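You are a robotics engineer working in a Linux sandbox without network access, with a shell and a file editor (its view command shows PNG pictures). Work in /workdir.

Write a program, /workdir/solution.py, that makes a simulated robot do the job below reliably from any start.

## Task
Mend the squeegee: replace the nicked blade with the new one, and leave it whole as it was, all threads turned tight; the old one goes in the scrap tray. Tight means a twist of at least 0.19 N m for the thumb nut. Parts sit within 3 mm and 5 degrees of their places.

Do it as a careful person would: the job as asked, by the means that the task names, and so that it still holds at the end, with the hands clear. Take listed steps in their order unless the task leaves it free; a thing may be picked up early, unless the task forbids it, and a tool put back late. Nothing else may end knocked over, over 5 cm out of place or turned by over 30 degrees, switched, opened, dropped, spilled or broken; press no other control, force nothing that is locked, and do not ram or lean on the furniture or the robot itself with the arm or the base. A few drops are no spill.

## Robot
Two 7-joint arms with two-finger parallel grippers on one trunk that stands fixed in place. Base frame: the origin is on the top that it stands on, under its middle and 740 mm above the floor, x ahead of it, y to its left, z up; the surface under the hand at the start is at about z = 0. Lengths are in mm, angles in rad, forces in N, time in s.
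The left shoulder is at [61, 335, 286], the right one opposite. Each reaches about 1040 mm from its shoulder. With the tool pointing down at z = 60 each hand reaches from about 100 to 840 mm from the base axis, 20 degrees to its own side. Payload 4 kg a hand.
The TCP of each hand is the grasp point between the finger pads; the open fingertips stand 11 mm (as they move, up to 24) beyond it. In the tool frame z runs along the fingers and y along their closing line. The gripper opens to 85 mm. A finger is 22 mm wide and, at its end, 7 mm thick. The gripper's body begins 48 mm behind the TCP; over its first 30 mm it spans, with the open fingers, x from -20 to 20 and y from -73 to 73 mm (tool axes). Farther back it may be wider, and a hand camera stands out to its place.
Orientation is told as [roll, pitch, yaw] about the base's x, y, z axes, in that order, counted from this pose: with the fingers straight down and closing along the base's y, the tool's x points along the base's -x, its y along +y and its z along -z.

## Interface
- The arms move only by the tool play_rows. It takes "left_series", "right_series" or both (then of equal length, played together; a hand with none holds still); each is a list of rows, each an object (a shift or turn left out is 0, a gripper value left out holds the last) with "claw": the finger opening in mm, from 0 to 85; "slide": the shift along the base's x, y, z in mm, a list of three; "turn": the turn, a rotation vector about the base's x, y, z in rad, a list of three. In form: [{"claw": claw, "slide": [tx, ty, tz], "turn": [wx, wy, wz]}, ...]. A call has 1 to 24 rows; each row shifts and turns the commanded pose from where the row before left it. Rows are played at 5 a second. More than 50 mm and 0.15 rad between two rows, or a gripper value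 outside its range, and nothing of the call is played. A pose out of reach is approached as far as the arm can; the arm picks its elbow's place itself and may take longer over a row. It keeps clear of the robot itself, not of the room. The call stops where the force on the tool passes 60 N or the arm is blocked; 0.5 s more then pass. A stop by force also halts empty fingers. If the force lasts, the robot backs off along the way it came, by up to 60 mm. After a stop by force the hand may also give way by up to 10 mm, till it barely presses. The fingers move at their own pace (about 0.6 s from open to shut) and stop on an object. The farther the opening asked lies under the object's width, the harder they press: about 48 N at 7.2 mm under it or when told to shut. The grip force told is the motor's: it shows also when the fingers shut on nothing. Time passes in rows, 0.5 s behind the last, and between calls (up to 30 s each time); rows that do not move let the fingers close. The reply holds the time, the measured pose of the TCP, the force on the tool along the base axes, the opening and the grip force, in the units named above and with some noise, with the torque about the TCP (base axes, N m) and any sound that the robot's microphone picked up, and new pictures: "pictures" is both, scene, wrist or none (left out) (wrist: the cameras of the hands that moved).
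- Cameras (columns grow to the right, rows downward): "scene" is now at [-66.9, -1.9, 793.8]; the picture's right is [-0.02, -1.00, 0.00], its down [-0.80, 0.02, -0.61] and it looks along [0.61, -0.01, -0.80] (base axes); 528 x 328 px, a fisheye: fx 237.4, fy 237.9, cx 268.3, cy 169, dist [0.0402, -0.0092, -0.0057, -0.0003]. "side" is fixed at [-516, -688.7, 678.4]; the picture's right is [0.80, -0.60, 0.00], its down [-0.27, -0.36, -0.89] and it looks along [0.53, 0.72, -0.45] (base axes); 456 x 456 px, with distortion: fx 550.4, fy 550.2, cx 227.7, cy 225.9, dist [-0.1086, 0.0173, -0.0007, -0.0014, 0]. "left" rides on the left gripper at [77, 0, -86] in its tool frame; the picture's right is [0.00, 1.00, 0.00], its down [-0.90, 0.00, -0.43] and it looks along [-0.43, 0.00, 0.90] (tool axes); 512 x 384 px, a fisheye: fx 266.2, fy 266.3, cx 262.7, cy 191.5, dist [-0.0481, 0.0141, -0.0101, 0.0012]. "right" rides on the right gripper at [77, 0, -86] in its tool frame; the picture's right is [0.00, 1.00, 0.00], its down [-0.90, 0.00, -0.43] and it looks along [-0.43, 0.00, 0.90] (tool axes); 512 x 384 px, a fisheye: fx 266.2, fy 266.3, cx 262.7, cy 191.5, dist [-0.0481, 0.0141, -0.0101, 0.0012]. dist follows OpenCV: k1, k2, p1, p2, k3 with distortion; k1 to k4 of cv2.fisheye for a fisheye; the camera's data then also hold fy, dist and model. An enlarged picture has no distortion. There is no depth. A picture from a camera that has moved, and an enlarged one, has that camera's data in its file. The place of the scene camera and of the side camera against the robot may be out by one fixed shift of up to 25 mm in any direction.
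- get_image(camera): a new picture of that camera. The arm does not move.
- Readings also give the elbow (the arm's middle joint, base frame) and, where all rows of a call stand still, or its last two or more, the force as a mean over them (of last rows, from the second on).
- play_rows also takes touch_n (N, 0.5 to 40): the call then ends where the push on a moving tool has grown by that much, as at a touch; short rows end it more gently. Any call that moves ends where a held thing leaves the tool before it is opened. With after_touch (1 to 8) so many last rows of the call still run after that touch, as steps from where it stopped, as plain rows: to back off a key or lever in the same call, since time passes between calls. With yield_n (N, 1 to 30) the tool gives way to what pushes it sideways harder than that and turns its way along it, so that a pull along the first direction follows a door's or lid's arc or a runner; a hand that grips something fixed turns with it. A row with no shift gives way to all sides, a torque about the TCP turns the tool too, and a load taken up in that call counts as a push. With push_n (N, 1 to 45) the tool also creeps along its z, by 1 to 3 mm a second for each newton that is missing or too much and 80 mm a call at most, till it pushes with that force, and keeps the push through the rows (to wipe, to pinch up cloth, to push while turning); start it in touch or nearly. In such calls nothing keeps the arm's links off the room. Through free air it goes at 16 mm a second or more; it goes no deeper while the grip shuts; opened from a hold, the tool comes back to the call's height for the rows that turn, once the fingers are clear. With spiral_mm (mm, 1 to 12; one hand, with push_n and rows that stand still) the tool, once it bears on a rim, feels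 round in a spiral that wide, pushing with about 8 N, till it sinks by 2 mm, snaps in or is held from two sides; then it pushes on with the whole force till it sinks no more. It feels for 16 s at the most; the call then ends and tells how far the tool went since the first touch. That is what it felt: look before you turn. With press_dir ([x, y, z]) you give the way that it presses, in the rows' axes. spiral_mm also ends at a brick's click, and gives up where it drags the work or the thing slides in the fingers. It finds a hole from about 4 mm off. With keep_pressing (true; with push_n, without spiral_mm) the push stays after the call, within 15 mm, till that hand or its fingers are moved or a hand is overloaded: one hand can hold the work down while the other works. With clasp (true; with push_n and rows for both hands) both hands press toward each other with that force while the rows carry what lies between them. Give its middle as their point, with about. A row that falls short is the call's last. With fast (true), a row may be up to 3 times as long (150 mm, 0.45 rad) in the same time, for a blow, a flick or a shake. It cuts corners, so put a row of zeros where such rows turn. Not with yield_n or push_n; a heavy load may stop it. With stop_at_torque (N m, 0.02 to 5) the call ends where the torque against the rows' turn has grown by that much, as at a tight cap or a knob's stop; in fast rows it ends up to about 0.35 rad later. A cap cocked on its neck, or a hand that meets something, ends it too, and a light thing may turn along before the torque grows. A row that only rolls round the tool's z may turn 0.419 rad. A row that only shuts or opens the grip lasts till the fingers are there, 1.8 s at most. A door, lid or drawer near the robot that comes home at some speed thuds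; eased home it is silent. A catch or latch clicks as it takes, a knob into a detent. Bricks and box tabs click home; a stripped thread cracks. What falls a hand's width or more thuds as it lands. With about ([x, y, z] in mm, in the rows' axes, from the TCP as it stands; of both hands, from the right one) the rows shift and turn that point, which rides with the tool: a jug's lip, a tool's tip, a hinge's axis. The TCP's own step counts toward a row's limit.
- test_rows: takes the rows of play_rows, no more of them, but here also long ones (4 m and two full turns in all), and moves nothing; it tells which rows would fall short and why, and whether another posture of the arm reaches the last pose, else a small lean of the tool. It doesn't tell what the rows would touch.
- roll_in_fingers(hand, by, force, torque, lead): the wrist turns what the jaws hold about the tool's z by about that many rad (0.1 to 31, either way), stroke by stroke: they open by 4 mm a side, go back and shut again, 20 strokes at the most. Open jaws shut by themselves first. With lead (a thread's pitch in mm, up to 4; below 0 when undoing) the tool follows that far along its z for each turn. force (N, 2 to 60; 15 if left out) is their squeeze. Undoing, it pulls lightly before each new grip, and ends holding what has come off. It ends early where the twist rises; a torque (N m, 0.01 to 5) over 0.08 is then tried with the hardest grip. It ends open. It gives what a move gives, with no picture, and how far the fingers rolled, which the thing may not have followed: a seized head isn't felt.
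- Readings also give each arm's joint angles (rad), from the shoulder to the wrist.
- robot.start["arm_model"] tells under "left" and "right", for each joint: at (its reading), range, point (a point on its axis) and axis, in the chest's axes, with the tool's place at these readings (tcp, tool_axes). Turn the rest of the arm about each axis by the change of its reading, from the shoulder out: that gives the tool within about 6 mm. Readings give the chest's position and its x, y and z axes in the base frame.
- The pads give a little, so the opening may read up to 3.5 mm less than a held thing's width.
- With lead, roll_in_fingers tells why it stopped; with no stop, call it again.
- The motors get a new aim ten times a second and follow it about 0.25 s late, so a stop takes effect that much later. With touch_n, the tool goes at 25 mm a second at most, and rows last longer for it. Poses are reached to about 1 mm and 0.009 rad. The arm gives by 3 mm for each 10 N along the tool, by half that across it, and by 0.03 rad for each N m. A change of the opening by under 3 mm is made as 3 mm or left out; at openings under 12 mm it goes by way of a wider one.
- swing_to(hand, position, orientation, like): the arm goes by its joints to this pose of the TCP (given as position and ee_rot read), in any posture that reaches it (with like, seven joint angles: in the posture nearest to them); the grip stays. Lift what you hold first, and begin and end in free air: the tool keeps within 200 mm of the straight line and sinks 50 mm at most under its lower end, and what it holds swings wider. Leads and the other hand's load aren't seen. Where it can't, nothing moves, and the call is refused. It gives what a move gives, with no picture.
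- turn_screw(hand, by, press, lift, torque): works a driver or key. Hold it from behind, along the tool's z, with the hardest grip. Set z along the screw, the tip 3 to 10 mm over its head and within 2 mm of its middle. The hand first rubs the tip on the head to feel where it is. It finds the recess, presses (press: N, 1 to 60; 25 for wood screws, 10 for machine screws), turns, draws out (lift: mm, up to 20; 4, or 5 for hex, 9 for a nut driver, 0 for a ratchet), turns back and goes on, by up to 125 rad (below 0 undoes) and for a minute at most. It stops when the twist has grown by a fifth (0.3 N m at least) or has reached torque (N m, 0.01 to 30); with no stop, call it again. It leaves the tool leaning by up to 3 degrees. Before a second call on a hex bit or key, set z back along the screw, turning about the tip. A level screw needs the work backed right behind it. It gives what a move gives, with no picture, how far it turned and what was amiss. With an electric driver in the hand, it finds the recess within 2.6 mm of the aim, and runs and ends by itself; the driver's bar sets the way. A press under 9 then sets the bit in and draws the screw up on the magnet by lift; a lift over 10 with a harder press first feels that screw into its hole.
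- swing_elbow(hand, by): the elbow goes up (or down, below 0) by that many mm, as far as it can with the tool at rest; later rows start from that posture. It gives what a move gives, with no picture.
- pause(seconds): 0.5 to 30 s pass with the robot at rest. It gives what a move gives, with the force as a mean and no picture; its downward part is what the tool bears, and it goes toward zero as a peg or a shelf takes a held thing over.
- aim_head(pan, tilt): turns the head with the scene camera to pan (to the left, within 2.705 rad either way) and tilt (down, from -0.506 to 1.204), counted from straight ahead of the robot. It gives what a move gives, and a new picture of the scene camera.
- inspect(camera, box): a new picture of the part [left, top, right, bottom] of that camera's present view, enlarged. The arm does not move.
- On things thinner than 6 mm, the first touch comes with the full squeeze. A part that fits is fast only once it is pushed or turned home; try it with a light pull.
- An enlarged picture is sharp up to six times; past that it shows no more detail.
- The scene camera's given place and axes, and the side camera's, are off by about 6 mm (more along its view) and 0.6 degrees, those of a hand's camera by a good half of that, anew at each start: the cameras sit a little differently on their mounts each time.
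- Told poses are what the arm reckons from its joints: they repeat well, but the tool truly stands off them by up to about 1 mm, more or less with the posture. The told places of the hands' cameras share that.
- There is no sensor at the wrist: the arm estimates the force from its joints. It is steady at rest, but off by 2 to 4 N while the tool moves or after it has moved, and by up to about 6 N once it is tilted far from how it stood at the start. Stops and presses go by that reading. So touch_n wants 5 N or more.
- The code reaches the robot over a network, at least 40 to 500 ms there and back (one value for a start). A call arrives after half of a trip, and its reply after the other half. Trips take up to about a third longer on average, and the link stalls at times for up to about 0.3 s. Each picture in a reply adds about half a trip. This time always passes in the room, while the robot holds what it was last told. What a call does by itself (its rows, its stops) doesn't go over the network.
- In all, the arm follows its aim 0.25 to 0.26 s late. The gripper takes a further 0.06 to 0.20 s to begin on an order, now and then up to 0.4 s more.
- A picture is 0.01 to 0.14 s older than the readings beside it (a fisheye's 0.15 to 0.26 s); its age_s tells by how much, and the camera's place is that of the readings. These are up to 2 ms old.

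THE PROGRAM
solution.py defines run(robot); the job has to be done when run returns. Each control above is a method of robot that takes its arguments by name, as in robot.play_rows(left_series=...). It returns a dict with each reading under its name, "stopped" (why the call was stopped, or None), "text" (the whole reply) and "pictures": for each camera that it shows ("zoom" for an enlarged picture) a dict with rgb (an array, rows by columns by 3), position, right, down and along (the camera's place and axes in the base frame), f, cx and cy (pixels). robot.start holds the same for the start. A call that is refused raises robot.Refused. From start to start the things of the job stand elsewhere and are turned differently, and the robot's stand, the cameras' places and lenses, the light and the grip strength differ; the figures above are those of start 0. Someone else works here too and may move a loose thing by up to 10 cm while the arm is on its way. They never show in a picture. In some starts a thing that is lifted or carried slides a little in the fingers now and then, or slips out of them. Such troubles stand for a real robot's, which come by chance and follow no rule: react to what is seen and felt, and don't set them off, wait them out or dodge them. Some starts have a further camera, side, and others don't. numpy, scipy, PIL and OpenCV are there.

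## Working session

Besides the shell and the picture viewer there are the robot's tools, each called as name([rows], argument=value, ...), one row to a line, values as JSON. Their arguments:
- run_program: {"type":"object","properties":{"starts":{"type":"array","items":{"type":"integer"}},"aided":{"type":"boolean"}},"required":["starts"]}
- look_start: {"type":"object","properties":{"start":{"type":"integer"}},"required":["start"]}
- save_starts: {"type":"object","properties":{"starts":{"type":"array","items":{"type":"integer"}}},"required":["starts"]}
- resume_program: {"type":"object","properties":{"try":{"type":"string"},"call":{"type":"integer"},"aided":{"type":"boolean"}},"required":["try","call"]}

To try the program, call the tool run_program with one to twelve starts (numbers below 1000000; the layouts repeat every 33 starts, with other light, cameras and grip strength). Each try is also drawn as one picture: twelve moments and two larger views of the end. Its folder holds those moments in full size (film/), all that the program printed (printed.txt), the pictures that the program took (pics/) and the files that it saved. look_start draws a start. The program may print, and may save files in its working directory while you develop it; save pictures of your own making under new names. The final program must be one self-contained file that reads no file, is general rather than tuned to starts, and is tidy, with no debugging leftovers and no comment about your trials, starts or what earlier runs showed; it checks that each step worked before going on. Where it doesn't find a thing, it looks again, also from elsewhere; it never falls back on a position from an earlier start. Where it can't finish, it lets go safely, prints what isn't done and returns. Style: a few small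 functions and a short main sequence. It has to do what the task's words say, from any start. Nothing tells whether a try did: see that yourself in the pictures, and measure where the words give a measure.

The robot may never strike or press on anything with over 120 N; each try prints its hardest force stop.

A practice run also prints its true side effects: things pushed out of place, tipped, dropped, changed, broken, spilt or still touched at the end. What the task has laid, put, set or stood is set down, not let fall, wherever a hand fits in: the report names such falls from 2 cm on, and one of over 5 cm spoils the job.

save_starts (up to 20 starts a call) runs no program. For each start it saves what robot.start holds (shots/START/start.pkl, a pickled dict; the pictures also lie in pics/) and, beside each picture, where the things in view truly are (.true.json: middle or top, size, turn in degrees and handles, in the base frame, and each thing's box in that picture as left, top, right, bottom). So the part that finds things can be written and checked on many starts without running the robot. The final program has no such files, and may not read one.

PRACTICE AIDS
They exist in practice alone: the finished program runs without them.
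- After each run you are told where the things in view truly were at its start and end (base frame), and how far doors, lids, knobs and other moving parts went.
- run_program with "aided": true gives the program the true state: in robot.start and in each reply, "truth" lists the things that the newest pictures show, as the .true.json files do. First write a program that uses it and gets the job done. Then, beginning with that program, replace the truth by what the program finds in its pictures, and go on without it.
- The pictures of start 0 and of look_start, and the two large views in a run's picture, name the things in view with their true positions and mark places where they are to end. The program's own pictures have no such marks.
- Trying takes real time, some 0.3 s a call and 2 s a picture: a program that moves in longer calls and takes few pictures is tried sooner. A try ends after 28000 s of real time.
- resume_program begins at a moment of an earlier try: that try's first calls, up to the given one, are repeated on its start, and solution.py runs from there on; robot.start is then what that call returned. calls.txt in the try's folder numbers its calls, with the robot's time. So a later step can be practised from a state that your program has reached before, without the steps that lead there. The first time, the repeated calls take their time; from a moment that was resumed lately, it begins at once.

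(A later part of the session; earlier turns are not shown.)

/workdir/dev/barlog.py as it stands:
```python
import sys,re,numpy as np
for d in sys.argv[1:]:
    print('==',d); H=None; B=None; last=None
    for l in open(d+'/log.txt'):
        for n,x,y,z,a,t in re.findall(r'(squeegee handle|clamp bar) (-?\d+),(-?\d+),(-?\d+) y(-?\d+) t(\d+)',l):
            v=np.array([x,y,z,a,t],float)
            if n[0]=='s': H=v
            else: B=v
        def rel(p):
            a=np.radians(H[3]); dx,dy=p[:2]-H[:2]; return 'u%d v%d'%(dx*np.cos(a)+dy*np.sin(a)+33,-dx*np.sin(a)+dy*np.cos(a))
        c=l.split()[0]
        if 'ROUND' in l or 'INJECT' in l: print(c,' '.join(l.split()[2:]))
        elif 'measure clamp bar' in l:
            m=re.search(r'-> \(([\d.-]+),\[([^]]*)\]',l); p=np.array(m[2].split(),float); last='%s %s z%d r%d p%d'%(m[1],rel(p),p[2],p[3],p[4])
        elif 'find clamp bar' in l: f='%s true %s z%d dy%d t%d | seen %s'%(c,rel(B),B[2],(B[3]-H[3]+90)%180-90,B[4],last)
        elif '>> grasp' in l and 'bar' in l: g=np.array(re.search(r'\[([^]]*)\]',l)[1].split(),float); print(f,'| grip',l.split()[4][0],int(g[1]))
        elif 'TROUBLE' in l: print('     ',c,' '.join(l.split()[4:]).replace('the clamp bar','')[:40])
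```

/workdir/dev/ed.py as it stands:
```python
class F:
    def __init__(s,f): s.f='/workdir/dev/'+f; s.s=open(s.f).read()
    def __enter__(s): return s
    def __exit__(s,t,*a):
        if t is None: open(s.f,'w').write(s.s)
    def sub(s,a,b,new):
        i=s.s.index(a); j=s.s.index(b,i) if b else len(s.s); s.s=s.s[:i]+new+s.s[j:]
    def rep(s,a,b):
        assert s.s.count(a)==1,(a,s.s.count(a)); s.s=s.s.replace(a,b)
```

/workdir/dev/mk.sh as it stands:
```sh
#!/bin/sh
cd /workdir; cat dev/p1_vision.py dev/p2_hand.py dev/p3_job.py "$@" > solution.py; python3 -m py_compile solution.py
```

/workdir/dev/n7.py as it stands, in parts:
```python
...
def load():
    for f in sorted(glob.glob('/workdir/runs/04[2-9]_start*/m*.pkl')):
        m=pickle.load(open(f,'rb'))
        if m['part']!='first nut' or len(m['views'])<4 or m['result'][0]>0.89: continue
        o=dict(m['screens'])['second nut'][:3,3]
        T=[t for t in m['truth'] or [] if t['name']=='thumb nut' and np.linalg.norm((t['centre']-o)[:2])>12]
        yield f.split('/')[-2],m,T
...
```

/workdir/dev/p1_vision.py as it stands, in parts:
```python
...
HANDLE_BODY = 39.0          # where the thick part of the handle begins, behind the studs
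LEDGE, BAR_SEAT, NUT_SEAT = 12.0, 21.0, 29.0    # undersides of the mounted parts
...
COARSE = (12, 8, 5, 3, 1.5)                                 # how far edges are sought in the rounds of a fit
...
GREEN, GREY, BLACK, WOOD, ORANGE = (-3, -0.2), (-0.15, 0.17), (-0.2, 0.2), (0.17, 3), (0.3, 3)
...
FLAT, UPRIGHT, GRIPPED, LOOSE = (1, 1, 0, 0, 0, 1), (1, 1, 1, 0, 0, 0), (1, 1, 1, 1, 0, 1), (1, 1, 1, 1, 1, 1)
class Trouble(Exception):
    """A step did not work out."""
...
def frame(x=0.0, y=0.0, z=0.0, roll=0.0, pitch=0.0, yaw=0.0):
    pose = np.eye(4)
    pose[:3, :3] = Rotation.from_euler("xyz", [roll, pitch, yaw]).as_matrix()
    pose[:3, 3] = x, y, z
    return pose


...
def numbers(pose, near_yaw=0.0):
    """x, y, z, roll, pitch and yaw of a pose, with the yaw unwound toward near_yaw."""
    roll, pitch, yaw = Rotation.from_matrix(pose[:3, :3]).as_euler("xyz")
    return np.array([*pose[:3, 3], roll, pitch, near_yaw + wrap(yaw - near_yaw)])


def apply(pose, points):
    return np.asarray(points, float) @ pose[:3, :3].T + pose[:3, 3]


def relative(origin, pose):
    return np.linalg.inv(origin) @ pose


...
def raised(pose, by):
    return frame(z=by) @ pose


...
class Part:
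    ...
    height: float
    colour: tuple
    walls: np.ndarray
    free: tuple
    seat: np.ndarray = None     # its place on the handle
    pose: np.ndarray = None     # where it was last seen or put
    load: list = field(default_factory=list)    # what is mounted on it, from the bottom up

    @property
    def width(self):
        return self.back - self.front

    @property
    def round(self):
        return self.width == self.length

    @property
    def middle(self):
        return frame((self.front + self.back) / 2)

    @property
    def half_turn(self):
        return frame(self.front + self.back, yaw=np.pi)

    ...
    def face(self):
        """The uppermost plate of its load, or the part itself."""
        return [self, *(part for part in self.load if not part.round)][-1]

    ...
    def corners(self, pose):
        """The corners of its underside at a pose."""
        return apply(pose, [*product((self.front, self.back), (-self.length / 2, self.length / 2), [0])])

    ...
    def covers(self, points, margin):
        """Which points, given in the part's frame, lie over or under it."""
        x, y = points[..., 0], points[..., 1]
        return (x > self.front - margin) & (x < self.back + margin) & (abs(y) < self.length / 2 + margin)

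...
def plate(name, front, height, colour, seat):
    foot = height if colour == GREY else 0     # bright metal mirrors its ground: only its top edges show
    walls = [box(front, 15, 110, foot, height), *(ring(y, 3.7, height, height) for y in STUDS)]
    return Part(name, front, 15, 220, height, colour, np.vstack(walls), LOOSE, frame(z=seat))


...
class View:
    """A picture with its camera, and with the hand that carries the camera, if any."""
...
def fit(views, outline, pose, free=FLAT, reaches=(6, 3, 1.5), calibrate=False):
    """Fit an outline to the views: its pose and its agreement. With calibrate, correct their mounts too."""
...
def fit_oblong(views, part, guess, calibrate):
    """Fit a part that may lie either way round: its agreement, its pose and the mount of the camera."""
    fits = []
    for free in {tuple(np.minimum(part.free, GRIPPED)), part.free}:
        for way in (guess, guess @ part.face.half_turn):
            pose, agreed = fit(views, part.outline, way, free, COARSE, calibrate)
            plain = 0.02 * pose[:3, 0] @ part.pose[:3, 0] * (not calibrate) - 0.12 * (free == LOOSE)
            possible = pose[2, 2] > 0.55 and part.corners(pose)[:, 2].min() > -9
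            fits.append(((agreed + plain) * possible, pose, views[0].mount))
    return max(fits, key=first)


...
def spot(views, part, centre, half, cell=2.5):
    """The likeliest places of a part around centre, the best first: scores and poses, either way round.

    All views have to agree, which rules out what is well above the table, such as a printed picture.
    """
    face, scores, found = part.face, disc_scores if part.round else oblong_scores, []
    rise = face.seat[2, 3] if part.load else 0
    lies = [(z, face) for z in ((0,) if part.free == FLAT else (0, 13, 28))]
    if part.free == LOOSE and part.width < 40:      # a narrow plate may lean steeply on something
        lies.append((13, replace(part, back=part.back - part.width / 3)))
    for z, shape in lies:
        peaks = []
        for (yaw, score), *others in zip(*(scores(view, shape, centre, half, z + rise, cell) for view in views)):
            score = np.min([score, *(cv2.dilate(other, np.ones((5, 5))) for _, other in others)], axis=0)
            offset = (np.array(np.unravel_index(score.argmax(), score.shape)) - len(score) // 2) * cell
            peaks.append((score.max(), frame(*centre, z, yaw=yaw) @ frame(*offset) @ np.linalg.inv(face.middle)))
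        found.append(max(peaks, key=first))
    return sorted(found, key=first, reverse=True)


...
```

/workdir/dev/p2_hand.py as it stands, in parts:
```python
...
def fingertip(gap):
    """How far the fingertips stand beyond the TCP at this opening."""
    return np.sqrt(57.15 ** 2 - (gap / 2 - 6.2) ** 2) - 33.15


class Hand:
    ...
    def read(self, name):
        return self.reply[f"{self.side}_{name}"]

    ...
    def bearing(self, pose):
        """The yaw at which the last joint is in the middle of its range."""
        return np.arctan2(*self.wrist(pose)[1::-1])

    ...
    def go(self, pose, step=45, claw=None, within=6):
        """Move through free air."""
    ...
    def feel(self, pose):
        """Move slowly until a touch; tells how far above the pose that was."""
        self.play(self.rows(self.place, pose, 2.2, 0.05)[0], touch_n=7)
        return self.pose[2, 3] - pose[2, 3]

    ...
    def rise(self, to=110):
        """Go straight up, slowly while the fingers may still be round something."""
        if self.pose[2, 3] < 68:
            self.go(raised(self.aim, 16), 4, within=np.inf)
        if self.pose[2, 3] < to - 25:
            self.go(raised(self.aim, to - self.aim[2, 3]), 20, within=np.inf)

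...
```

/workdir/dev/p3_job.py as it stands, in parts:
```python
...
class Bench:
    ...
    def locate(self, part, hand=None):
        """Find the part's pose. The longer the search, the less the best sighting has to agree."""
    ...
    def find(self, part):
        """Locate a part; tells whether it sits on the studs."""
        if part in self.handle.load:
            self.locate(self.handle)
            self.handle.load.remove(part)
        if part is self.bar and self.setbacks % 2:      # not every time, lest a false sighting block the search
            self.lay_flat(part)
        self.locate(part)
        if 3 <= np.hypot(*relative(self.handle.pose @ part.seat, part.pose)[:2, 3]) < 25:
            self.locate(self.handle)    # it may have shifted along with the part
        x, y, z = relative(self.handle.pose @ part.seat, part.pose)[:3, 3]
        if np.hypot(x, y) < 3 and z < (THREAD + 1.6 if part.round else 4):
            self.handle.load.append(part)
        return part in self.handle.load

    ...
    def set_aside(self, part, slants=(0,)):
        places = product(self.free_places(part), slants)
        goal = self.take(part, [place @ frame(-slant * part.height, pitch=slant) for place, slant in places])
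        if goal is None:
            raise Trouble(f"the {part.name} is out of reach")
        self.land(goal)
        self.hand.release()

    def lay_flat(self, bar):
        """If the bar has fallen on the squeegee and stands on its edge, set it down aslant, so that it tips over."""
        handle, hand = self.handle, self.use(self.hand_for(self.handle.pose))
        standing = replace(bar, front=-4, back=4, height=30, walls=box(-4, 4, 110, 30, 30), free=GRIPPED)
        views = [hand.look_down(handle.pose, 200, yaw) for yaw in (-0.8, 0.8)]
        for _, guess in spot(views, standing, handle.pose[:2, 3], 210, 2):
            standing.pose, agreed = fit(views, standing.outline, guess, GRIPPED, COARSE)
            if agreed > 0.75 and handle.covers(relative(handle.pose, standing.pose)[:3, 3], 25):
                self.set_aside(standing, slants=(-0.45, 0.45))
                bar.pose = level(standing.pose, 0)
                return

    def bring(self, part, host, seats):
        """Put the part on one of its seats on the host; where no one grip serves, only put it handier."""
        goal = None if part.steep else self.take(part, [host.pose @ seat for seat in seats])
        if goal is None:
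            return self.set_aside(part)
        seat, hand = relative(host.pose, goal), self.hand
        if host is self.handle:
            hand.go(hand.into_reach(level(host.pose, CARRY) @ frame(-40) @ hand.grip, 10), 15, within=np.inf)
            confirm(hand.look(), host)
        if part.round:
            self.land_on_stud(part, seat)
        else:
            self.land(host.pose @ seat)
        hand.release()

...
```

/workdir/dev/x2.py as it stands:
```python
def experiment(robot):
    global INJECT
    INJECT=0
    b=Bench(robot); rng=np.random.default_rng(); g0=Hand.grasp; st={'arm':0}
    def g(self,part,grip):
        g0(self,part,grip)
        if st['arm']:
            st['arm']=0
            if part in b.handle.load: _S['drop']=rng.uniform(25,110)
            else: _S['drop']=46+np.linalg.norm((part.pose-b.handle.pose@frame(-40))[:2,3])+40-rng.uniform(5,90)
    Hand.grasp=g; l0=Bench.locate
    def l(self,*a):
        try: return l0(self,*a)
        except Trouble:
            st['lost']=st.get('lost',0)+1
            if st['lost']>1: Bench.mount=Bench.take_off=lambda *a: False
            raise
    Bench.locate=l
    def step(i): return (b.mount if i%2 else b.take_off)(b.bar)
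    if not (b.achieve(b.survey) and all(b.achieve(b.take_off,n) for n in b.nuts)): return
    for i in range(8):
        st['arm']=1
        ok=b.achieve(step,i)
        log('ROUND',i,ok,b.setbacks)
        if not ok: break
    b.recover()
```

run_program(starts=[3,16,22,24], aided=true)

```text
start 3: the program ran to its end; ended at 1895 s after 909 calls; force stops 0; side effects: none; picture: runs/054_start3/film.png
truly, at the start (base frame, mm): squeegee handle middle [232.0, 20.0, 18.0], turned -110.0 degrees; new blade middle [270.0, 279.0, 17.0], turned -123.0 degrees; clamp bar middle [201.0, 31.0, 25.0], turned -110.0 degrees; thumb nut middle [222.0, 89.0, 36.0], turned -110.0 degrees; thumb nut middle [180.0, -27.0, 36.0], turned -110.0 degrees; nicked blade middle [188.0, 36.0, 16.0], turned -110.0 degrees; scrap top [222.0, -299.0, 4.0], turned -102.0 degrees; leaflet middle [581.0, -22.0, 133.0], turned -96.0 degrees; blade rest middle [270.0, 279.0, 6.0], turned -123.0 degrees; scrap tray middle [222.0, -299.0, 15.0], turned -102.0 degrees
truly, at the end (base frame, mm): squeegee handle middle [232.0, 20.0, 18.0], turned -110.0 degrees; new blade middle [270.0, 279.0, 17.0], turned -123.0 degrees; clamp bar middle [224.0, 40.0, 23.0], turned -110.0 degrees; thumb nut middle [140.0, 171.0, 8.0], turned 135.0 degrees; thumb nut middle [365.0, -5.0, 8.0], turned 126.0 degrees; nicked blade middle [189.0, 36.0, 16.0], turned -110.0 degrees; scrap top [222.0, -299.0, 4.0], turned -102.0 degrees; cloud piece middle [344.0, -883.0, 12.0], turned -78.0 degrees; headland piece middle [232.0, -875.0, 12.0], turned -73.0 degrees; relief ink tin middle [620.0, -712.0, 35.0], turned -84.0 degrees; sky piece middle [329.0, -1004.0, 12.0], turned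 -99.0 degrees; relief ink tin middle [640.0, -832.0, 28.0], turned -67.0 degrees; hull piece middle [219.0, -1012.0, 12.0], turned -104.0 degrees
Setback: the clamp bar is not in the fingers.
Setback: the clamp bar is not in the fingers.
Setback: something is in the fingers' way at the clamp bar.
Setback: the clamp bar is not in the fingers.
Setback: the clamp bar is not where it should be.
Setback: something is in the fingers' way at the clamp bar.
Setback: something is in the fingers' way at the clamp bar.
Setback: something is in the fingers' way at the clamp bar.
Setback: something is in the fingers' way at the clamp bar.
Setback: something is in the fingers' way at the clamp bar.
Setback: something is in the fingers' way at the clamp bar.
Setback: something is in the fingers' way at the clamp bar.
Setback: something is in the fingers' way at the clamp bar.

start 16: the program ran to its end; ended at 1736 s after 816 calls; force stops 0; side effects: none; picture: runs/054_start16/film.png
truly, at the start (base frame, mm): squeegee handle middle [301.0, 48.0, 18.0], turned -17.0 degrees; new blade middle [307.0, 305.0, 17.0], turned -100.0 degrees; clamp bar middle [291.0, 16.0, 25.0], turned -17.0 degrees; thumb nut middle [232.0, 35.0, 36.0], turned -17.0 degrees; thumb nut middle [351.0, -2.0, 36.0], turned -17.0 degrees; nicked blade middle [288.0, 4.0, 16.0], turned -17.0 degrees; scrap top [301.0, -349.0, 4.0], turned -112.0 degrees; leaflet middle [544.0, -46.0, 133.0], turned -93.0 degrees; scrap tray middle [301.0, -349.0, 15.0], turned -112.0 degrees; screen ink pot middle [620.0, -488.0, 65.0], turned -102.0 degrees; blade rest middle [307.0, 305.0, 6.0], turned -100.0 degrees
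truly, at the end (base frame, mm): squeegee handle middle [305.0, 54.0, 18.0], turned -19.0 degrees; new blade middle [307.0, 305.0, 17.0], turned -100.0 degrees; clamp bar middle [285.0, 46.0, 23.0], turned -19.0 degrees; thumb nut middle [156.0, -48.0, 8.0], turned -129.0 degrees; thumb nut middle [300.0, -96.0, 8.0], turned -150.0 degrees; nicked blade middle [290.0, 11.0, 16.0], turned -19.0 degrees; scrap top [301.0, -349.0, 4.0], turned -112.0 degrees; cloud piece middle [344.0, -883.0, 12.0], turned -78.0 degrees; headland piece middle [232.0, -875.0, 12.0], turned -73.0 degrees; relief ink tin middle [620.0, -712.0, 35.0], turned -84.0 degrees; sky piece middle [330.0, -1004.0, 12.0], turned -99.0 degrees; relief ink tin middle [640.0, -832.0, 28.0], turned -67.0 degrees; hull piece middle [220.0, -1012.0, 12.0], turned -104.0 degrees
Setback: the clamp bar is not in the fingers.
Setback: the clamp bar is not in the fingers.
Setback: the clamp bar is not in the fingers.
Setback: the clamp bar is not in the fingers.
Setback: the clamp bar is not in the fingers.
Setback: something is in the fingers' way at the clamp bar.
Setback: something is in the fingers' way at the clamp bar.
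Setback: something is in the fingers' way at the clamp bar.
Setback: something is in the fingers' way at the clamp bar.
Setback: something is in the fingers' way at the clamp bar.
Setback: something is in the fingers' way at the clamp bar.
Setback: something is in the fingers' way at the clamp bar.
Setback: something is in the fingers' way at the clamp bar.

start 22: the program ran to its end; ended at 1839 s after 904 calls; force stops 0; side effects: none; picture: runs/054_start22/film.png
truly, at the start (base frame, mm): squeegee handle middle [277.0, -27.0, 18.0], turned -125.0 degrees; new blade middle [250.0, 292.0, 17.0], turned -90.0 degrees; clamp bar middle [250.0, -8.0, 25.0], turned -125.0 degrees; thumb nut middle [285.0, 43.0, 36.0], turned -125.0 degrees; thumb nut middle [214.0, -59.0, 36.0], turned -125.0 degrees; nicked blade middle [239.0, 0.0, 16.0], turned -125.0 degrees; scrap top [246.0, -350.0, 4.0], turned -71.0 degrees; leaflet middle [539.0, -58.0, 133.0], turned -88.0 degrees; screen ink pot middle [620.0, -488.0, 65.0], turned -102.0 degrees; scrap tray middle [246.0, -350.0, 15.0], turned -71.0 degrees; blade rest middle [250.0, 292.0, 6.0], turned -90.0 degrees
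truly, at the end (base frame, mm): squeegee handle middle [278.0, -25.0, 18.0], turned -125.0 degrees; new blade middle [250.0, 292.0, 17.0], turned -90.0 degrees; clamp bar middle [252.0, -5.0, 25.0], turned -125.0 degrees; thumb nut middle [140.0, 152.0, 8.0], turned 105.0 degrees; thumb nut middle [141.0, 72.0, 8.0], turned 102.0 degrees; nicked blade middle [241.0, 1.0, 16.0], turned -124.0 degrees; scrap top [246.0, -350.0, 4.0], turned -71.0 degrees; cloud piece middle [344.0, -883.0, 12.0], turned -78.0 degrees; headland piece middle [232.0, -875.0, 12.0], turned -73.0 degrees; relief ink tin middle [620.0, -712.0, 35.0], turned -84.0 degrees; sky piece middle [330.0, -1004.0, 12.0], turned -99.0 degrees; hull piece middle [220.0, -1012.0, 12.0], turned -104.0 degrees; relief ink tin middle [640.0, -832.0, 28.0], turned -67.0 degrees
Setback: the clamp bar is not in the fingers.
Setback: something is in the fingers' way at the clamp bar.
Setback: the clamp bar is not in the fingers.
Setback: the clamp bar is not in the fingers.
Setback: the clamp bar is not in the fingers.
Setback: the clamp bar is not in the fingers.
Setback: the clamp bar is not in the fingers.
Setback: the clamp bar is not in the fingers.
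Setback: the clamp bar is not in the fingers.

start 24: the program ran to its end; ended at 1282 s after 577 calls; force stops 0; side effects: none; picture: runs/054_start24/film.png
truly, at the start (base frame, mm): squeegee handle middle [350.0, -186.0, 18.0], turned -52.0 degrees; new blade middle [120.0, -33.0, 17.0], turned -106.0 degrees; clamp bar middle [324.0, -206.0, 25.0], turned -52.0 degrees; thumb nut middle [286.0, -157.0, 36.0], turned -52.0 degrees; thumb nut middle [362.0, -255.0, 36.0], turned -52.0 degrees; nicked blade middle [313.0, -214.0, 16.0], turned -52.0 degrees; scrap top [294.0, -544.0, 4.0], turned -94.0 degrees; leaflet middle [593.0, -170.0, 133.0], turned -88.0 degrees; scrap tray middle [294.0, -544.0, 15.0], turned -94.0 degrees; blade rest middle [120.0, -33.0, 6.0], turned -106.0 degrees; screen ink pot middle [620.0, -688.0, 65.0], turned -102.0 degrees
truly, at the end (base frame, mm): squeegee handle middle [351.0, -186.0, 18.0], turned -52.0 degrees; new blade middle [120.0, -33.0, 17.0], turned -106.0 degrees; clamp bar middle [337.0, -191.0, 23.0], turned -52.0 degrees; thumb nut middle [231.0, -37.0, 8.0], turned -170.0 degrees; thumb nut middle [182.0, -213.0, 8.0], turned 176.0 degrees; nicked blade middle [314.0, -215.0, 16.0], turned -52.0 degrees; scrap top [294.0, -544.0, 4.0], turned -94.0 degrees; scrap tray middle [294.0, -544.0, 15.0], turned -94.0 degrees; screen ink pot middle [620.0, -688.0, 65.0], turned -102.0 degrees; relief ink tin middle [620.0, -912.0, 35.0], turned -84.0 degrees
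Setback: the clamp bar is not in the fingers.
Setback: the clamp bar is not in the fingers.
Setback: something is in the fingers' way at the clamp bar.
Setback: the clamp bar is not in the fingers.
Setback: something is in the fingers' way at the clamp bar.
Setback: the right hand did not get there: out of reach.
Setback: something is in the fingers' way at the clamp bar.
Setback: something is in the fingers' way at the clamp bar.
Setback: something is in the fingers' way at the clamp bar.
Setback: the clamp bar is not where it should be.
```

```bash
cd /workdir/runs; python3 ../dev/barlog.py 054* | grep -v INJECT | grep -vE "true u-?[0-9]+ v-?[0-9]+ z(4|25) dy-?[0-9]+ t0 " | cut -c1-130
```

```text
== 054_start16
      212 lower  is not in the fingers
246 true u18 v66 z23 dy0 t33 | seen 0.74 u21 v67 z18 r-1 p0 | grip r 75
      253 grasp  is not in the fingers
278 true u18 v65 z23 dy0 t32 | seen 0.74 u16 v65 z19 r0 p31 | grip r 75
299 ROUND 0 True 2
      320 bring  is not in the fingers
354 true u-22 v39 z31 dy15 t7 | seen 0.90 u-22 v39 z27 r-6 p0 | grip r 35
388 ROUND 1 True 1
      409 lower  is not in the fingers
449 true u19 v16 z23 dy0 t34 | seen 0.46 u102 v-21 z19 r4 p-47 | grip r 111
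      457 grasp  is not in the fingers
486 true u19 v16 z23 dy0 t34 | seen 0.33 u96 v-37 z17 r-4 p0 | grip r -75
      503 grasp something is in the fingers' way a
537 true u19 v16 z23 dy0 t34 | seen 0.72 u21 v16 z19 r-1 p0 | grip r 101
      543 grasp something is in the fingers' way a
572 true u19 v16 z23 dy0 t34 | seen 0.39 u101 v-18 z9 r1 p0 | grip r 104
      591 grasp something is in the fingers' way a
625 true u19 v16 z23 dy0 t33 | seen 0.70 u21 v16 z18 r0 p0 | grip r 101
      631 grasp something is in the fingers' way a
660 true u19 v16 z23 dy0 t33 | seen 0.30 u89 v-25 z8 r5 p0 | grip r 104
      679 grasp something is in the fingers' way a
713 true u19 v16 z23 dy0 t33 | seen 0.64 u21 v15 z20 r0 p0 | grip r 101
      719 grasp something is in the fingers' way a
748 true u18 v16 z23 dy0 t33 | seen 0.34 u101 v-40 z10 r-1 p0 | grip r 104
      767 grasp something is in the fingers' way a
801 true u18 v16 z23 dy0 t33 | seen 0.74 u21 v16 z18 r0 p0 | grip r 101
      807 grasp something is in the fingers' way a
814 ROUND 2 False 10
== 054_start22
      217 lower  is not in the fingers
      256 grasp something is in the fingers' way a
298 ROUND 0 True 2
      327 bring  is not in the fingers
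395 ROUND 1 True 1
      416 lower  is not in the fingers
449 true u-13 v51 z33 dy6 t37 | seen 0.80 u-11 v53 z29 r0 p-36 | grip r 38
470 ROUND 2 True 1
      502 lower  is not in the fingers
575 ROUND 3 True 1
      596 lower  is not in the fingers
629 true u-26 v77 z24 dy12 t7 | seen 0.79 u-26 v76 z20 r-1 p0 | grip r 35
642 ROUND 4 True 1
      667 bring  is not in the fingers
700 true u-25 v-8 z24 dy4 t8 | seen 0.83 u-25 v-9 z20 r0 p-10 | grip r 35
734 ROUND 5 True 1
      755 lower  is not in the fingers
801 ROUND 6 True 1
      825 lower  is not in the fingers
898 ROUND 7 True 1
== 054_start24
      216 lower  is not in the fingers
      238 grasp  is not in the fingers
284 true u18 v4 z23 dy0 t31 | seen 0.62 u17 v3 z21 r-1 p20 | grip l -31
      290 grasp something is in the fingers' way a
284 true u18 v4 z23 dy0 t31 | seen 0.62 u17 v3 z21 r-1 p20 | grip r -101
      314 grasp  is not in the fingers
361 true u18 v4 z23 dy0 t31 | seen 0.66 u16 v3 z20 r-1 p24 | grip r 111
      375 grasp something is in the fingers' way a
361 true u18 v4 z23 dy0 t31 | seen 0.66 u16 v3 z20 r-1 p24 | grip r -35
      396 grasp the right hand did not get there: 
445 true u18 v4 z23 dy0 t28 | seen 0.79 u15 v4 z19 r0 p26 | grip r 107
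      460 grasp something is in the fingers' way a
445 true u18 v4 z23 dy0 t28 | seen 0.79 u15 v4 z19 r0 p26 | grip r -98
      483 grasp something is in the fingers' way a
532 true u18 v4 z23 dy0 t28 | seen 0.81 u14 v4 z19 r0 p27 | grip r 108
      546 grasp something is in the fingers' way a
532 true u18 v4 z23 dy0 t28 | seen 0.81 u14 v4 z19 r0 p27 | grip r 7
      567 grasp  is not where it should be
574 ROUND 0 False 10
== 054_start3
      219 lower  is not in the fingers
252 true u42 v52 z33 dy5 t1 | seen 0.97 u43 v51 z28 r0 p0 | grip r 75
265 ROUND 0 True 1
      286 bring  is not in the fingers
      331 grasp something is in the fingers' way a
412 ROUND 1 True 2
      433 lower  is not in the fingers
      452 grasp  is not where it should be
497 true u18 v16 z23 dy0 t33 | seen 0.82 u17 v15 z19 r0 p33 | grip l 104
      503 grasp something is in the fingers' way a
556 true u18 v16 z23 dy0 t33 | seen 0.30 u102 v-53 z5 r0 p0 | grip r 104
      562 grasp something is in the fingers' way a
609 true u18 v16 z23 dy0 t33 | seen 0.83 u17 v15 z19 r0 p32 | grip l 104
      615 grasp something is in the fingers' way a
669 true u18 v16 z23 dy0 t33 | seen 0.32 u102 v-40 z23 r-3 p-53 | grip r 104
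      675 grasp something is in the fingers' way a
722 true u18 v16 z23 dy0 t33 | seen 0.82 u17 v15 z19 r0 p32 | grip l 104
      728 grasp something is in the fingers' way a
781 true u18 v16 z23 dy0 t33 | seen 0.31 u93 v-40 z12 r-8 p0 | grip r 104
      787 grasp something is in the fingers' way a
834 true u18 v16 z23 dy0 t33 | seen 0.82 u17 v15 z19 r0 p32 | grip l 104
      840 grasp something is in the fingers' way a
894 true u18 v16 z23 dy0 t33 | seen 0.29 u93 v-39 z13 r-8 p0 | grip r 101
      900 grasp something is in the fingers' way a
907 ROUND 2 False 10
```

```bash
cd /workdir/dev; cat > s3.py <<'E'
import pickle,sys,glob,os,numpy as np
exec(open('/workdir/dev/p1_vision.py').read())
from multiprocessing import Pool
cv2.setNumThreads(1)
def V(d,i):
    p=pickle.load(open(d+'/v%03d.pkl'%i,'rb')); return View(p,p['mount'],p['hand'],p['gap'])
bar=plate("clamp bar", -15, 8, GREY, BAR_SEAT)
def job(d):
    out=[]; seen={}
    for m in sorted(glob.glob(d+'/m*.pkl'),key=lambda s:int(s.split('/m')[1][:-4])):
        M=pickle.load(open(m,'rb')); T={x['name']:x for x in (M['truth'] or [])}
        if 'clamp bar' not in T or M['part']!='clamp bar': continue
        t=T['clamp bar']; k=tuple(t['centre']); tilt=min(t['tilt'],180-t['tilt'])
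        if np.hypot(*(M['guess'][:2,3]-t['centre'][:2]))>18 or tilt>70 or seen.get(k,0)>=(4 if tilt>3 else 1): continue
        seen[k]=seen.get(k,0)+1; views=[V(d,i) for i in M['views']][:2]; r=[]
        for free,p in((GRIPPED,0),(LOOSE,0),(LOOSE,.55),(LOOSE,-.55)):
            q,a=fit(views,bar.outline,M['guess']@frame(z=8,pitch=p)@frame(z=-8),free,COARSE)
            r.append((a*(q[2,2]>.55 and bar.corners(q)[:,2].min()>-9),np.degrees(np.arccos(q[2,2])),np.linalg.norm(apply(q,(0,0,4))-t['centre'])))
        out.append((m[8:],tilt,r))
    return out
ds=[d for d in sorted(glob.glob('../runs/0[2345]*')) if glob.glob(d+'/m*.pkl') and 'clamp bar is not in' in open(d+'/printed.txt').read()]
with Pool(4) as P: o=sum(P.map(job,ds,1),[])
pickle.dump(o,open('/tmp/s3.pkl','wb'))
for name,idx in(('old',(0,1)),('all',(0,1,2,3)),('pitched',(0,2,3))):
    for lo,hi in((0,3),(3,20),(20,70)):
        S=[(max(((r[i][0]-.12*(i>0),*r[i][1:]) for i in idx)),t) for m,t,r in o if lo<=t<hi]
        print(name,lo,hi,len(S),'good',sum(abs(b[1]-t)<8 and b[2]<3.5 for b,t in S),'bad but accepted',sum(not(abs(b[1]-t)<8 and b[2]<3.5) and b[0]>.6 for b,t in S))
E
time python3 s3.py
```

```text
old 0 3 96 good 94 bad but accepted 1
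old 3 20 11 good 10 bad but accepted 0
old 20 70 61 good 43 bad but accepted 7
all 0 3 96 good 94 bad but accepted 1
all 3 20 11 good 10 bad but accepted 0
all 20 70 61 good 50 bad but accepted 2
pitched 0 3 96 good 94 bad but accepted 1
pitched 3 20 11 good 10 bad but accepted 0
pitched 20 70 61 good 50 bad but accepted 2
real	0m56.850s
user	1m46.728s
sys	0m1.912s
```

```bash
cd /workdir/dev; python3 - <<'E'
from ed import F
with F('p1_vision.py') as f:
    f.rep('''        for way in (guess, guess @ part.face.half_turn):
            pose, agreed = fit(views, part.outline, way, free, COARSE, calibrate)
''','''        lean = frame(z=part.height, pitch=0.55 * (free == LOOSE and part.narrow)) @ frame(z=-part.height)
        for way in (guess, guess @ part.face.half_turn):
            pose, agreed = fit(views, part.outline, way @ lean, free, COARSE, calibrate)
''')
    f.rep('''    if part.free == LOOSE and part.width < 40:      # a narrow plate may lean steeply on something
''','''    if part.narrow:
''')
    f.rep('''    @property
    def middle(self):
''','''    @property
    def narrow(self):
        """Whether it is a plate that may lean steeply on something."""
        return self.free == LOOSE and self.width < 40

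    @property
    def middle(self):
''')
with F('p3_job.py') as f:
    f.rep('''            self.lay_flat(part)
        self.locate(part)
''','''            self.lay_flat(part)
        self.locate(part)
        if part is self.bar:
            self.push_out(part)
''')
    f.rep('''    def bring(self, part, host, seats):
''','''    def push_out(self, bar):
        """If the bar leans into the handle's groove, where no finger fits, push it along till an end stands out."""
        hand, groove = self.hand, self.handle.pose @ frame(HANDLE_BODY / 2, 0, BAR_SEAT + 3)
        x, y, z = relative(groove, bar.pose)[:3, 3]
        if abs(x) < 10 and abs(y) < 35 and z < 0:
            way = [frame(*apply(groove, (0, y - np.copysign(behind, y), fingertip(0)))) for behind in (132, 70)]
            start, end = (place @ frame(yaw=hand.bearing(way[0])) for place in way)
            hand.go(raised(start, 25), claw=0)
            if hand.feel(start) > 5:
                raise Trouble(f"something is in the fingers' way at the {bar.name}")
            hand.feel(end)
            hand.rise()
            bar.pose = frame(*(end - start)[:3, 3] * 0.85) @ bar.pose
            self.locate(bar)

    def bring(self, part, host, seats):
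''')
E
./mk.sh dev/p9_debug.py dev/x5.py
```

```text
(no output)
```

resume_program(try="054_start24", call=218, aided=true)

```text
start 24: the program ran to its end; ended at 1083 s after 262 calls; force stops 0; side effects: none; picture: runs/055_start24/film.png
truly, at the start (base frame, mm): squeegee handle middle [350.0, -186.0, 18.0], turned -52.0 degrees; new blade middle [120.0, -33.0, 17.0], turned -106.0 degrees; clamp bar middle [324.0, -206.0, 25.0], turned -52.0 degrees; thumb nut middle [286.0, -157.0, 36.0], turned -52.0 degrees; thumb nut middle [362.0, -255.0, 36.0], turned -52.0 degrees; nicked blade middle [313.0, -214.0, 16.0], turned -52.0 degrees; scrap top [294.0, -544.0, 4.0], turned -94.0 degrees; leaflet middle [593.0, -170.0, 133.0], turned -88.0 degrees; scrap tray middle [294.0, -544.0, 15.0], turned -94.0 degrees; blade rest middle [120.0, -33.0, 6.0], turned -106.0 degrees; screen ink pot middle [620.0, -688.0, 65.0], turned -102.0 degrees
truly, at the end (base frame, mm): squeegee handle middle [350.0, -185.0, 18.0], turned -52.0 degrees; new blade middle [120.0, -33.0, 17.0], turned -106.0 degrees; clamp bar middle [324.0, -205.0, 25.0], turned -52.0 degrees; thumb nut middle [231.0, -37.0, 8.0], turned -170.0 degrees; thumb nut middle [182.0, -213.0, 8.0], turned 176.0 degrees; nicked blade middle [313.0, -214.0, 16.0], turned -52.0 degrees; scrap top [294.0, -544.0, 4.0], turned -94.0 degrees; scrap tray middle [294.0, -544.0, 15.0], turned -94.0 degrees; screen ink pot middle [620.0, -688.0, 65.0], turned -102.0 degrees; relief ink tin middle [620.0, -912.0, 35.0], turned -84.0 degrees
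Setback: drop.
Setback: something is in the fingers' way at the clamp bar.
```

```bash
cd /workdir/runs; for R in $(ls | tail -1); do echo $R; ../dev/lg $R 0 9999 "SEEN|MISSED|ROUND|TROUBLE|measure clamp|> grasp|  lower|gap 0|TRUE.*clamp" 150; done; ../dev/lg 054_start24 226 240 "spot|SEEN|grasp|fit|feel|TRUE" 220;  ../dev/lg 054_start16 440 458 "spot|SEEN|grasp|fit|feel|TRUE|measure" 150
```

```text
055_start24
0 TRUE handle 351,-186,18 y38 t0; new blade 120,-33,17 y-16 t0; clamp bar 337,-191,23 y38 t32; nut 231,-37,8 y-80 t0; nut 182,-213,8 y266 t0; nicked b
78 SEEN [30 2.8 -8.5 2.4 -0 -0.1] true [18.9 4.7 8 0 0 0] 32 8
79 >> grasp right clamp bar [0 107.8 38.4 0 24.1 90]
83 TRUE clamp bar 337,-191,22 y38 t32
84 TRUE clamp bar 337,-191,22 y38 t31
84 !!! TROUBLE grasp something is in the fingers' way at the clamp bar
85 TRUE clamp bar 337,-191,23 y38 t29; nicked blade 314,-215,16 y38 t0
103 measure clamp bar [259.2 -219.6 0 0 0 38] -> (0.19,[258.4 -213.4 19.6 0.6 44.5 36.4])
115 measure clamp bar [340.3 -197.5 28 0 0 38] -> (0.78,[334.1 -193.5 19.4 -0.4 27.9 37.9])
116 . l 6 [419.1,-294,72.7] [0,-0.003,2.088] F [1.5,-0.3,0] Tz -0.04 gap 0 38.7 
117 . l 18 touch [419,-293.9,47.9] [0,-0.002,2.089] F [1.5,0.3,-0.4] Tz 0.02 gap 0 38.8 
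118 . l 24 touch [387.9,-254.1,48.9] [0,-0.002,2.089] F [1.4,0.3,0.1] Tz -0.06 gap 0 38 
118 TRUE clamp bar 311,-159,22 y38 t32
119 . l 5 touch [381.1,-245.3,48.5] [0,-0.002,2.089] F [1.2,-0.2,0.5] Tz -0.09 gap 0 38.2 
119 TRUE clamp bar 304,-150,22 y38 t32
120 . l 5 [381.2,-244.9,64.5] [0,-0.002,2.089] F [1,-0.9,-0.8] Tz -0.13 gap 0 38.5 
121 . l 3 [380.9,-244.8,110.6] [0,-0.002,2.089] F [1.6,-0.1,-1.1] Tz -0.15 gap 0 38.6 
127 measure clamp bar [301.6 -151.9 19.4 -0.4 27.9 37.9] -> (0.91,[302.1 -152.5 18.2 0.2 27.9 38.1])
139 measure clamp bar [307.1 -151 28 0 0 36] -> (0.80,[301.7 -152.6 18.7 0 30 38])
157 SEEN [17 57.4 18.2 0.2 27.9 0.3] true [20.1 58.2 7 0 0 0.2] 32 30
158 >> grasp left clamp bar [0 75 24.8 0 0 -90]
164 TRUE clamp bar 304,-150,23 y38 t32
165 TRUE clamp bar 304,-150,57 y38 t32
166 TRUE clamp bar 360,17,51 y39 t6
167 TRUE clamp bar 360,17,5 y39 t3
167 lower left [360 16 0 0 0 38.1] -> -0.26 
168 TRUE clamp bar 360,17,4 y39 t0
176 measure clamp bar [359.9 15.3 0 -0.2 -0 37.9] -> (0.93,[360 15.8 -1.3 0.1 0 38.3])
188 measure clamp bar [366.7 11.1 13 0 0 40] -> (0.90,[360.1 15.8 -1.1 -0 -0 38.3])
207 >> grasp left clamp bar [0 -75 24.8 0 0 -90]
213 TRUE clamp bar 360,16,4 y39 t0
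214 TRUE clamp bar 360,17,52 y39 t0
215 TRUE clamp bar 293,-233,50 y38 t0
216 TRUE clamp bar 293,-233,51 y38 t0
218 TRUE clamp bar 324,-208,51 y38 t0
219 TRUE handle 351,-187,18 y38 t0; clamp bar 325,-207,38 y38 t0; nicked blade 314,-216,16 y38 t0
219 lower left [323.4 -208 21 0 0 37.7] -> 12.03 
220 TRUE clamp bar 324,-208,53 y38 t0
221 TRUE clamp bar 324,-208,52 y38 t0
223 TRUE clamp bar 324,-206,45 y37 t4
224 TRUE clamp bar 324,-206,40 y38 t0; nicked blade 314,-215,16 y38 t0
224 lower left [323.4 -208 21 0 0 37.7] -> 15.86 
225 TRUE clamp bar 323,-205,49 y38 t0
228 TRUE clamp bar 326,-205,45 y37 t4
229 TRUE handle 350,-187,18 y38 t0; clamp bar 326,-206,35 y37 t5
229 lower left [324.4 -207.2 21 0 0 37.7] -> 4.22 
230 TRUE handle 350,-185,18 y38 t0; clamp bar 326,-205,56 y37 t5; nicked blade 313,-214,16 y38 t0
231 TRUE clamp bar 326,-205,55 y37 t5
233 TRUE clamp bar 324,-205,47 y37 t3
234 TRUE clamp bar 324,-205,27 y37 t1
234 lower left [322.6 -207 21 0 0 37.7] -> 3.33 
235 TRUE clamp bar 324,-205,25 y38 t0
243 measure clamp bar [322.7 -206.7 25 0.5 -0.1 37.6] -> (0.92,[323.4 -205.9 20.2 0.1 -0.1 37.3])
255 measure clamp bar [327.7 -209.1 28 0 0 38] -> (0.92,[323.2 -206 20.3 -0.1 0 37.3])
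255 ROUND True 2
231 spot (v043,v044) clamp bar [ 324.1 -208.6] 210 2 -> ((0.61,[342.2 -189.5 0 0 0 38]),(0.53,[346.7 -198.6 13 0 0 38]),(0.50,[340.9 -211.3 28 0 0 36])) (2.9s)
232 >> grasp left clamp bar [0 -38.6 37.3 0 8.6 -90]
235 fit v045 [346.5 -187.9 2.1 -6.6 -0 38.3] -> ([346.8 -189 2.2 -6.6 -0 38.1],0.64)
237 TRUE clamp bar 337,-191,23 y38 t31
237 feel left [367.8 -215.8 43.7 0 2 -51.9] -> 10.89 
238 !!! TROUBLE grasp the clamp bar is not in the fingers
443 measure clamp bar [290.4 44 28 0 0 72] -> (0.69,[283.8 45.3 18.7 0.7 -0 72.1])
449 measure clamp bar [344.4 105.3 13 0 0 72] -> (0.46,[345.3 111.4 19.2 4.2 -47.5 68.2])
451 >> grasp right clamp bar [-0 111.2 27 -0 -34.4 -90]
454 fit v093 [283.8 45.3 18.7 0 0 72.1] -> ([283.7 46.2 18.7 0 0 71.4],0.58)
456 feel right [178.4 81.7 45.6 -0 -34.4 -18.6] -> 0.27 
457 TRUE handle 304,54,18 y71 t0; clamp bar 286,50,27 y71 t65; nicked blade 290,11,16 y71 t0
457 !!! TROUBLE grasp the clamp bar is not in the fingers
458 TRUE handle 305,54,18 y71 t0; clamp bar 285,47,23 y71 t34
```

```bash
cd /workdir/dev; python3 - <<'E'
from ed import F
with F('p3_job.py') as f:
    f.rep('''            if agreed > 0.75 and handle.covers(relative(handle.pose, standing.pose)[:3, 3], 25):
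''','''            foot = relative(handle.pose, standing.pose)[:3, 3]
            if agreed > 0.75 and handle.covers(foot, 25) and foot[2] > LEDGE - 7:
''')
E
./mk.sh dev/p9_debug.py dev/x5.py
```

```text
(no output)
```

resume_program(try="054_start16", call=411, aided=true)

```text
start 16: the program ran to its end; ended at 1474 s after 256 calls; force stops 0; side effects: none; picture: runs/056_start16/film.png
truly, at the start (base frame, mm): squeegee handle middle [301.0, 48.0, 18.0], turned -17.0 degrees; new blade middle [307.0, 305.0, 17.0], turned -100.0 degrees; clamp bar middle [291.0, 16.0, 25.0], turned -17.0 degrees; thumb nut middle [232.0, 35.0, 36.0], turned -17.0 degrees; thumb nut middle [351.0, -2.0, 36.0], turned -17.0 degrees; nicked blade middle [288.0, 4.0, 16.0], turned -17.0 degrees; scrap top [301.0, -349.0, 4.0], turned -112.0 degrees; leaflet middle [544.0, -46.0, 133.0], turned -93.0 degrees; scrap tray middle [301.0, -349.0, 15.0], turned -112.0 degrees; screen ink pot middle [620.0, -488.0, 65.0], turned -102.0 degrees; blade rest middle [307.0, 305.0, 6.0], turned -100.0 degrees
truly, at the end (base frame, mm): squeegee handle middle [302.0, 52.0, 18.0], turned -18.0 degrees; new blade middle [307.0, 305.0, 17.0], turned -100.0 degrees; clamp bar middle [291.0, 21.0, 25.0], turned -17.0 degrees; thumb nut middle [156.0, -48.0, 8.0], turned -129.0 degrees; thumb nut middle [300.0, -96.0, 8.0], turned -150.0 degrees; nicked blade middle [288.0, 8.0, 16.0], turned -18.0 degrees; scrap top [301.0, -349.0, 4.0], turned -112.0 degrees; cloud piece middle [344.0, -883.0, 12.0], turned -78.0 degrees; headland piece middle [232.0, -875.0, 12.0], turned -73.0 degrees; relief ink tin middle [620.0, -712.0, 35.0], turned -84.0 degrees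; sky piece middle [330.0, -1004.0, 12.0], turned -99.0 degrees; hull piece middle [220.0, -1012.0, 12.0], turned -104.0 degrees; relief ink tin middle [640.0, -832.0, 28.0], turned -67.0 degrees
Setback: drop.
Setback: the clamp bar is not in the fingers.
```

resume_program(try="054_start3", call=435, aided=true)

```text
start 3: the program ran to its end; ended at 1502 s after 249 calls; force stops 0; side effects: none; picture: runs/057_start3/film.png
truly, at the start (base frame, mm): squeegee handle middle [232.0, 20.0, 18.0], turned -110.0 degrees; new blade middle [270.0, 279.0, 17.0], turned -123.0 degrees; clamp bar middle [201.0, 31.0, 25.0], turned -110.0 degrees; thumb nut middle [222.0, 89.0, 36.0], turned -110.0 degrees; thumb nut middle [180.0, -27.0, 36.0], turned -110.0 degrees; nicked blade middle [188.0, 36.0, 16.0], turned -110.0 degrees; scrap top [222.0, -299.0, 4.0], turned -102.0 degrees; leaflet middle [581.0, -22.0, 133.0], turned -96.0 degrees; blade rest middle [270.0, 279.0, 6.0], turned -123.0 degrees; scrap tray middle [222.0, -299.0, 15.0], turned -102.0 degrees
truly, at the end (base frame, mm): squeegee handle middle [232.0, 20.0, 18.0], turned -110.0 degrees; new blade middle [270.0, 279.0, 17.0], turned -123.0 degrees; clamp bar middle [200.0, 32.0, 25.0], turned -110.0 degrees; thumb nut middle [140.0, 171.0, 8.0], turned 135.0 degrees; thumb nut middle [365.0, -5.0, 8.0], turned 126.0 degrees; nicked blade middle [188.0, 37.0, 16.0], turned -110.0 degrees; scrap top [222.0, -299.0, 4.0], turned -102.0 degrees; cloud piece middle [344.0, -883.0, 12.0], turned -78.0 degrees; headland piece middle [232.0, -875.0, 12.0], turned -73.0 degrees; relief ink tin middle [620.0, -712.0, 35.0], turned -84.0 degrees; sky piece middle [329.0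, -1004.0, 12.0], turned -99.0 degrees; relief ink tin middle [640.0, -832.0, 28.0], turned -67.0 degrees; hull piece middle [219.0, -1012.0, 12.0], turned -104.0 degrees
Setback: drop.
```

```bash
cd /workdir/runs; for R in $(ls | tail -2); do echo $R; ../dev/lg $R 0 9999 "SEEN|MISSED|ROUND|TROUBLE|measure clamp|> grasp|  lower" 130; done
```

```text
056_start16
86 measure clamp bar [245.7 -27.2 0 0 0 72] -> (0.04,[259.5 -28 23.5 12 29.7 78.1])
118 measure clamp bar [296.1 -184.2 13 0 0 -2] -> (0.00,[287.5 -174.3 13.1 -56.9 70.1 -60])
124 measure clamp bar [255.1 -50.6 13 0 0 84] -> (0.23,[242 -45.2 28.9 -18.7 0.6 91.7])
130 measure clamp bar [290.4 -58.4 0 0 0 82] -> (0.14,[278.1 -50 5.7 -4 0.2 87.2])
142 measure clamp bar [287.7 44.5 28 0 0 72] -> (0.75,[282.6 42.4 19.3 0.1 29.8 72.6])
154 measure clamp bar [232.5 58.7 19.3 0.1 29.8 72.6] -> (0.86,[234.5 57.7 19.5 -0.3 29.8 72.4])
160 SEEN [17.4 66.5 19.5 -0.3 29.8 0.1] true [18.8 66.4 7 0 0 -0.3] 32 30
161 >> grasp right clamp bar [0 75 24.8 0 0 -90]
170 lower right [136 176 0 0 0 141.2] -> 0.23 
185 measure clamp bar [136.6 176.1 0.5 -0.2 -0.2 141] -> (0.93,[134.9 175.4 -1.5 0.6 -0.2 141.1])
192 >> grasp right clamp bar [0 35 24.8 0 0 -90]
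204 lower right [292.8 20.2 21 0 0 72.5] -> 0.15 
213 SEEN [85.1 -0.7 17.4 -19.8 -0.3 -4.3] true [0.2 2 10 0 0 0.5] 0 8
214 >> grasp right clamp bar [0 -7.1 38.1 0 17.2 -90]
220 !!! TROUBLE grasp the clamp bar is not in the fingers
237 measure clamp bar [292.7 20.8 21.1 0.1 0.2 72.6] -> (0.95,[291.6 21.1 20.4 0.4 0.2 72.8])
249 measure clamp bar [292.7 20.8 28 0 0 72] -> (0.93,[291.7 21.3 20.3 0.4 -0 72.9])
249 ROUND True 2
057_start3
84 measure clamp bar [154.9 80 0 0 0 -20] -> (0.28,[157.6 76.8 20.5 -5.7 51.9 -25.3])
96 measure clamp bar [276.4 -46.7 13 0 0 -20] -> (0.30,[282.9 -38.5 17.1 -7.2 -0 -20.9])
102 measure clamp bar [277.6 -57.8 0 0 0 -20] -> (0.30,[277.3 -57 3.2 0.4 0 -19.9])
108 measure clamp bar [278.7 -47.6 13 0 0 -20] -> (0.31,[282.3 -41.3 13.3 -6.5 -0.1 -20.5])
114 measure clamp bar [277.9 -49.9 28 0 0 -20] -> (0.30,[283.3 -39.7 23.9 7.7 56 166.1])
136 measure clamp bar [177.4 -268.6 13 0 0 -14] -> (0.48,[184.2 -271.2 73.8 -22 0.2 -13.7])
142 measure clamp bar [167.8 -259.1 0 0 0 -22] -> (0.22,[153.9 -291.4 87.4 -12.3 0.3 -20.6])
148 measure clamp bar [174.7 -261.9 13 0 0 -22] -> (0.00,[159.5 -285.8 45.5 85.3 48.6 74.2])
154 measure clamp bar [175.2 -267.4 28 0 0 -22] -> (0.47,[184.2 -271 74 -22.2 1.1 -14])
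166 measure clamp bar [225.9 31.2 28 0 0 -20] -> (0.83,[222.5 39.3 18.4 0.4 32.7 -20.9])
178 measure clamp bar [240.5 88.8 18.4 0.4 32.7 -20.9] -> (0.96,[240.3 87.4 18.2 0.1 32.7 -20.7])
184 SEEN [15.9 67 18.2 0.1 32.7 0.2] true [17.3 68.2 7 0 0 0.9] 32 30
185 >> grasp left clamp bar [0 75 24.8 0 0 -90]
194 lower left [408 -176 0 0 0 -3.5] -> -0.90 
209 measure clamp bar [407.1 -177.3 -0.6 -0.3 -0.5 -3.8] -> (0.90,[407.4 -176.8 -1.3 0.4 -0.5 -4.3])
216 >> grasp left clamp bar [0 35 24.8 0 0 -90]
228 lower left [200 30.2 21 0 0 -20.6] -> -0.74 
243 measure clamp bar [199.8 31.1 20 0.4 -0.3 -20.7] -> (0.86,[200.7 30.6 19 0.3 -0.3 -20.8])
243 ROUND True 1
```

```bash
cd /workdir/dev; python3 - <<'E'
from ed import F
with F('p3_job.py') as f:
    f.sub('''            foot = relative(handle.pose, standing.pose)''','''                self.set_aside(standing''','''            x, y, z, roll, *_ = numbers(relative(handle.pose, standing.pose))
            if agreed > 0.75 and abs(x) < HANDLE_BODY and abs(y) < 110 and z > LEDGE - 7 and abs(roll) < 0.1:
''')
E
./mk.sh dev/p9_debug.py dev/x2.py
```

```text
(no output)
```

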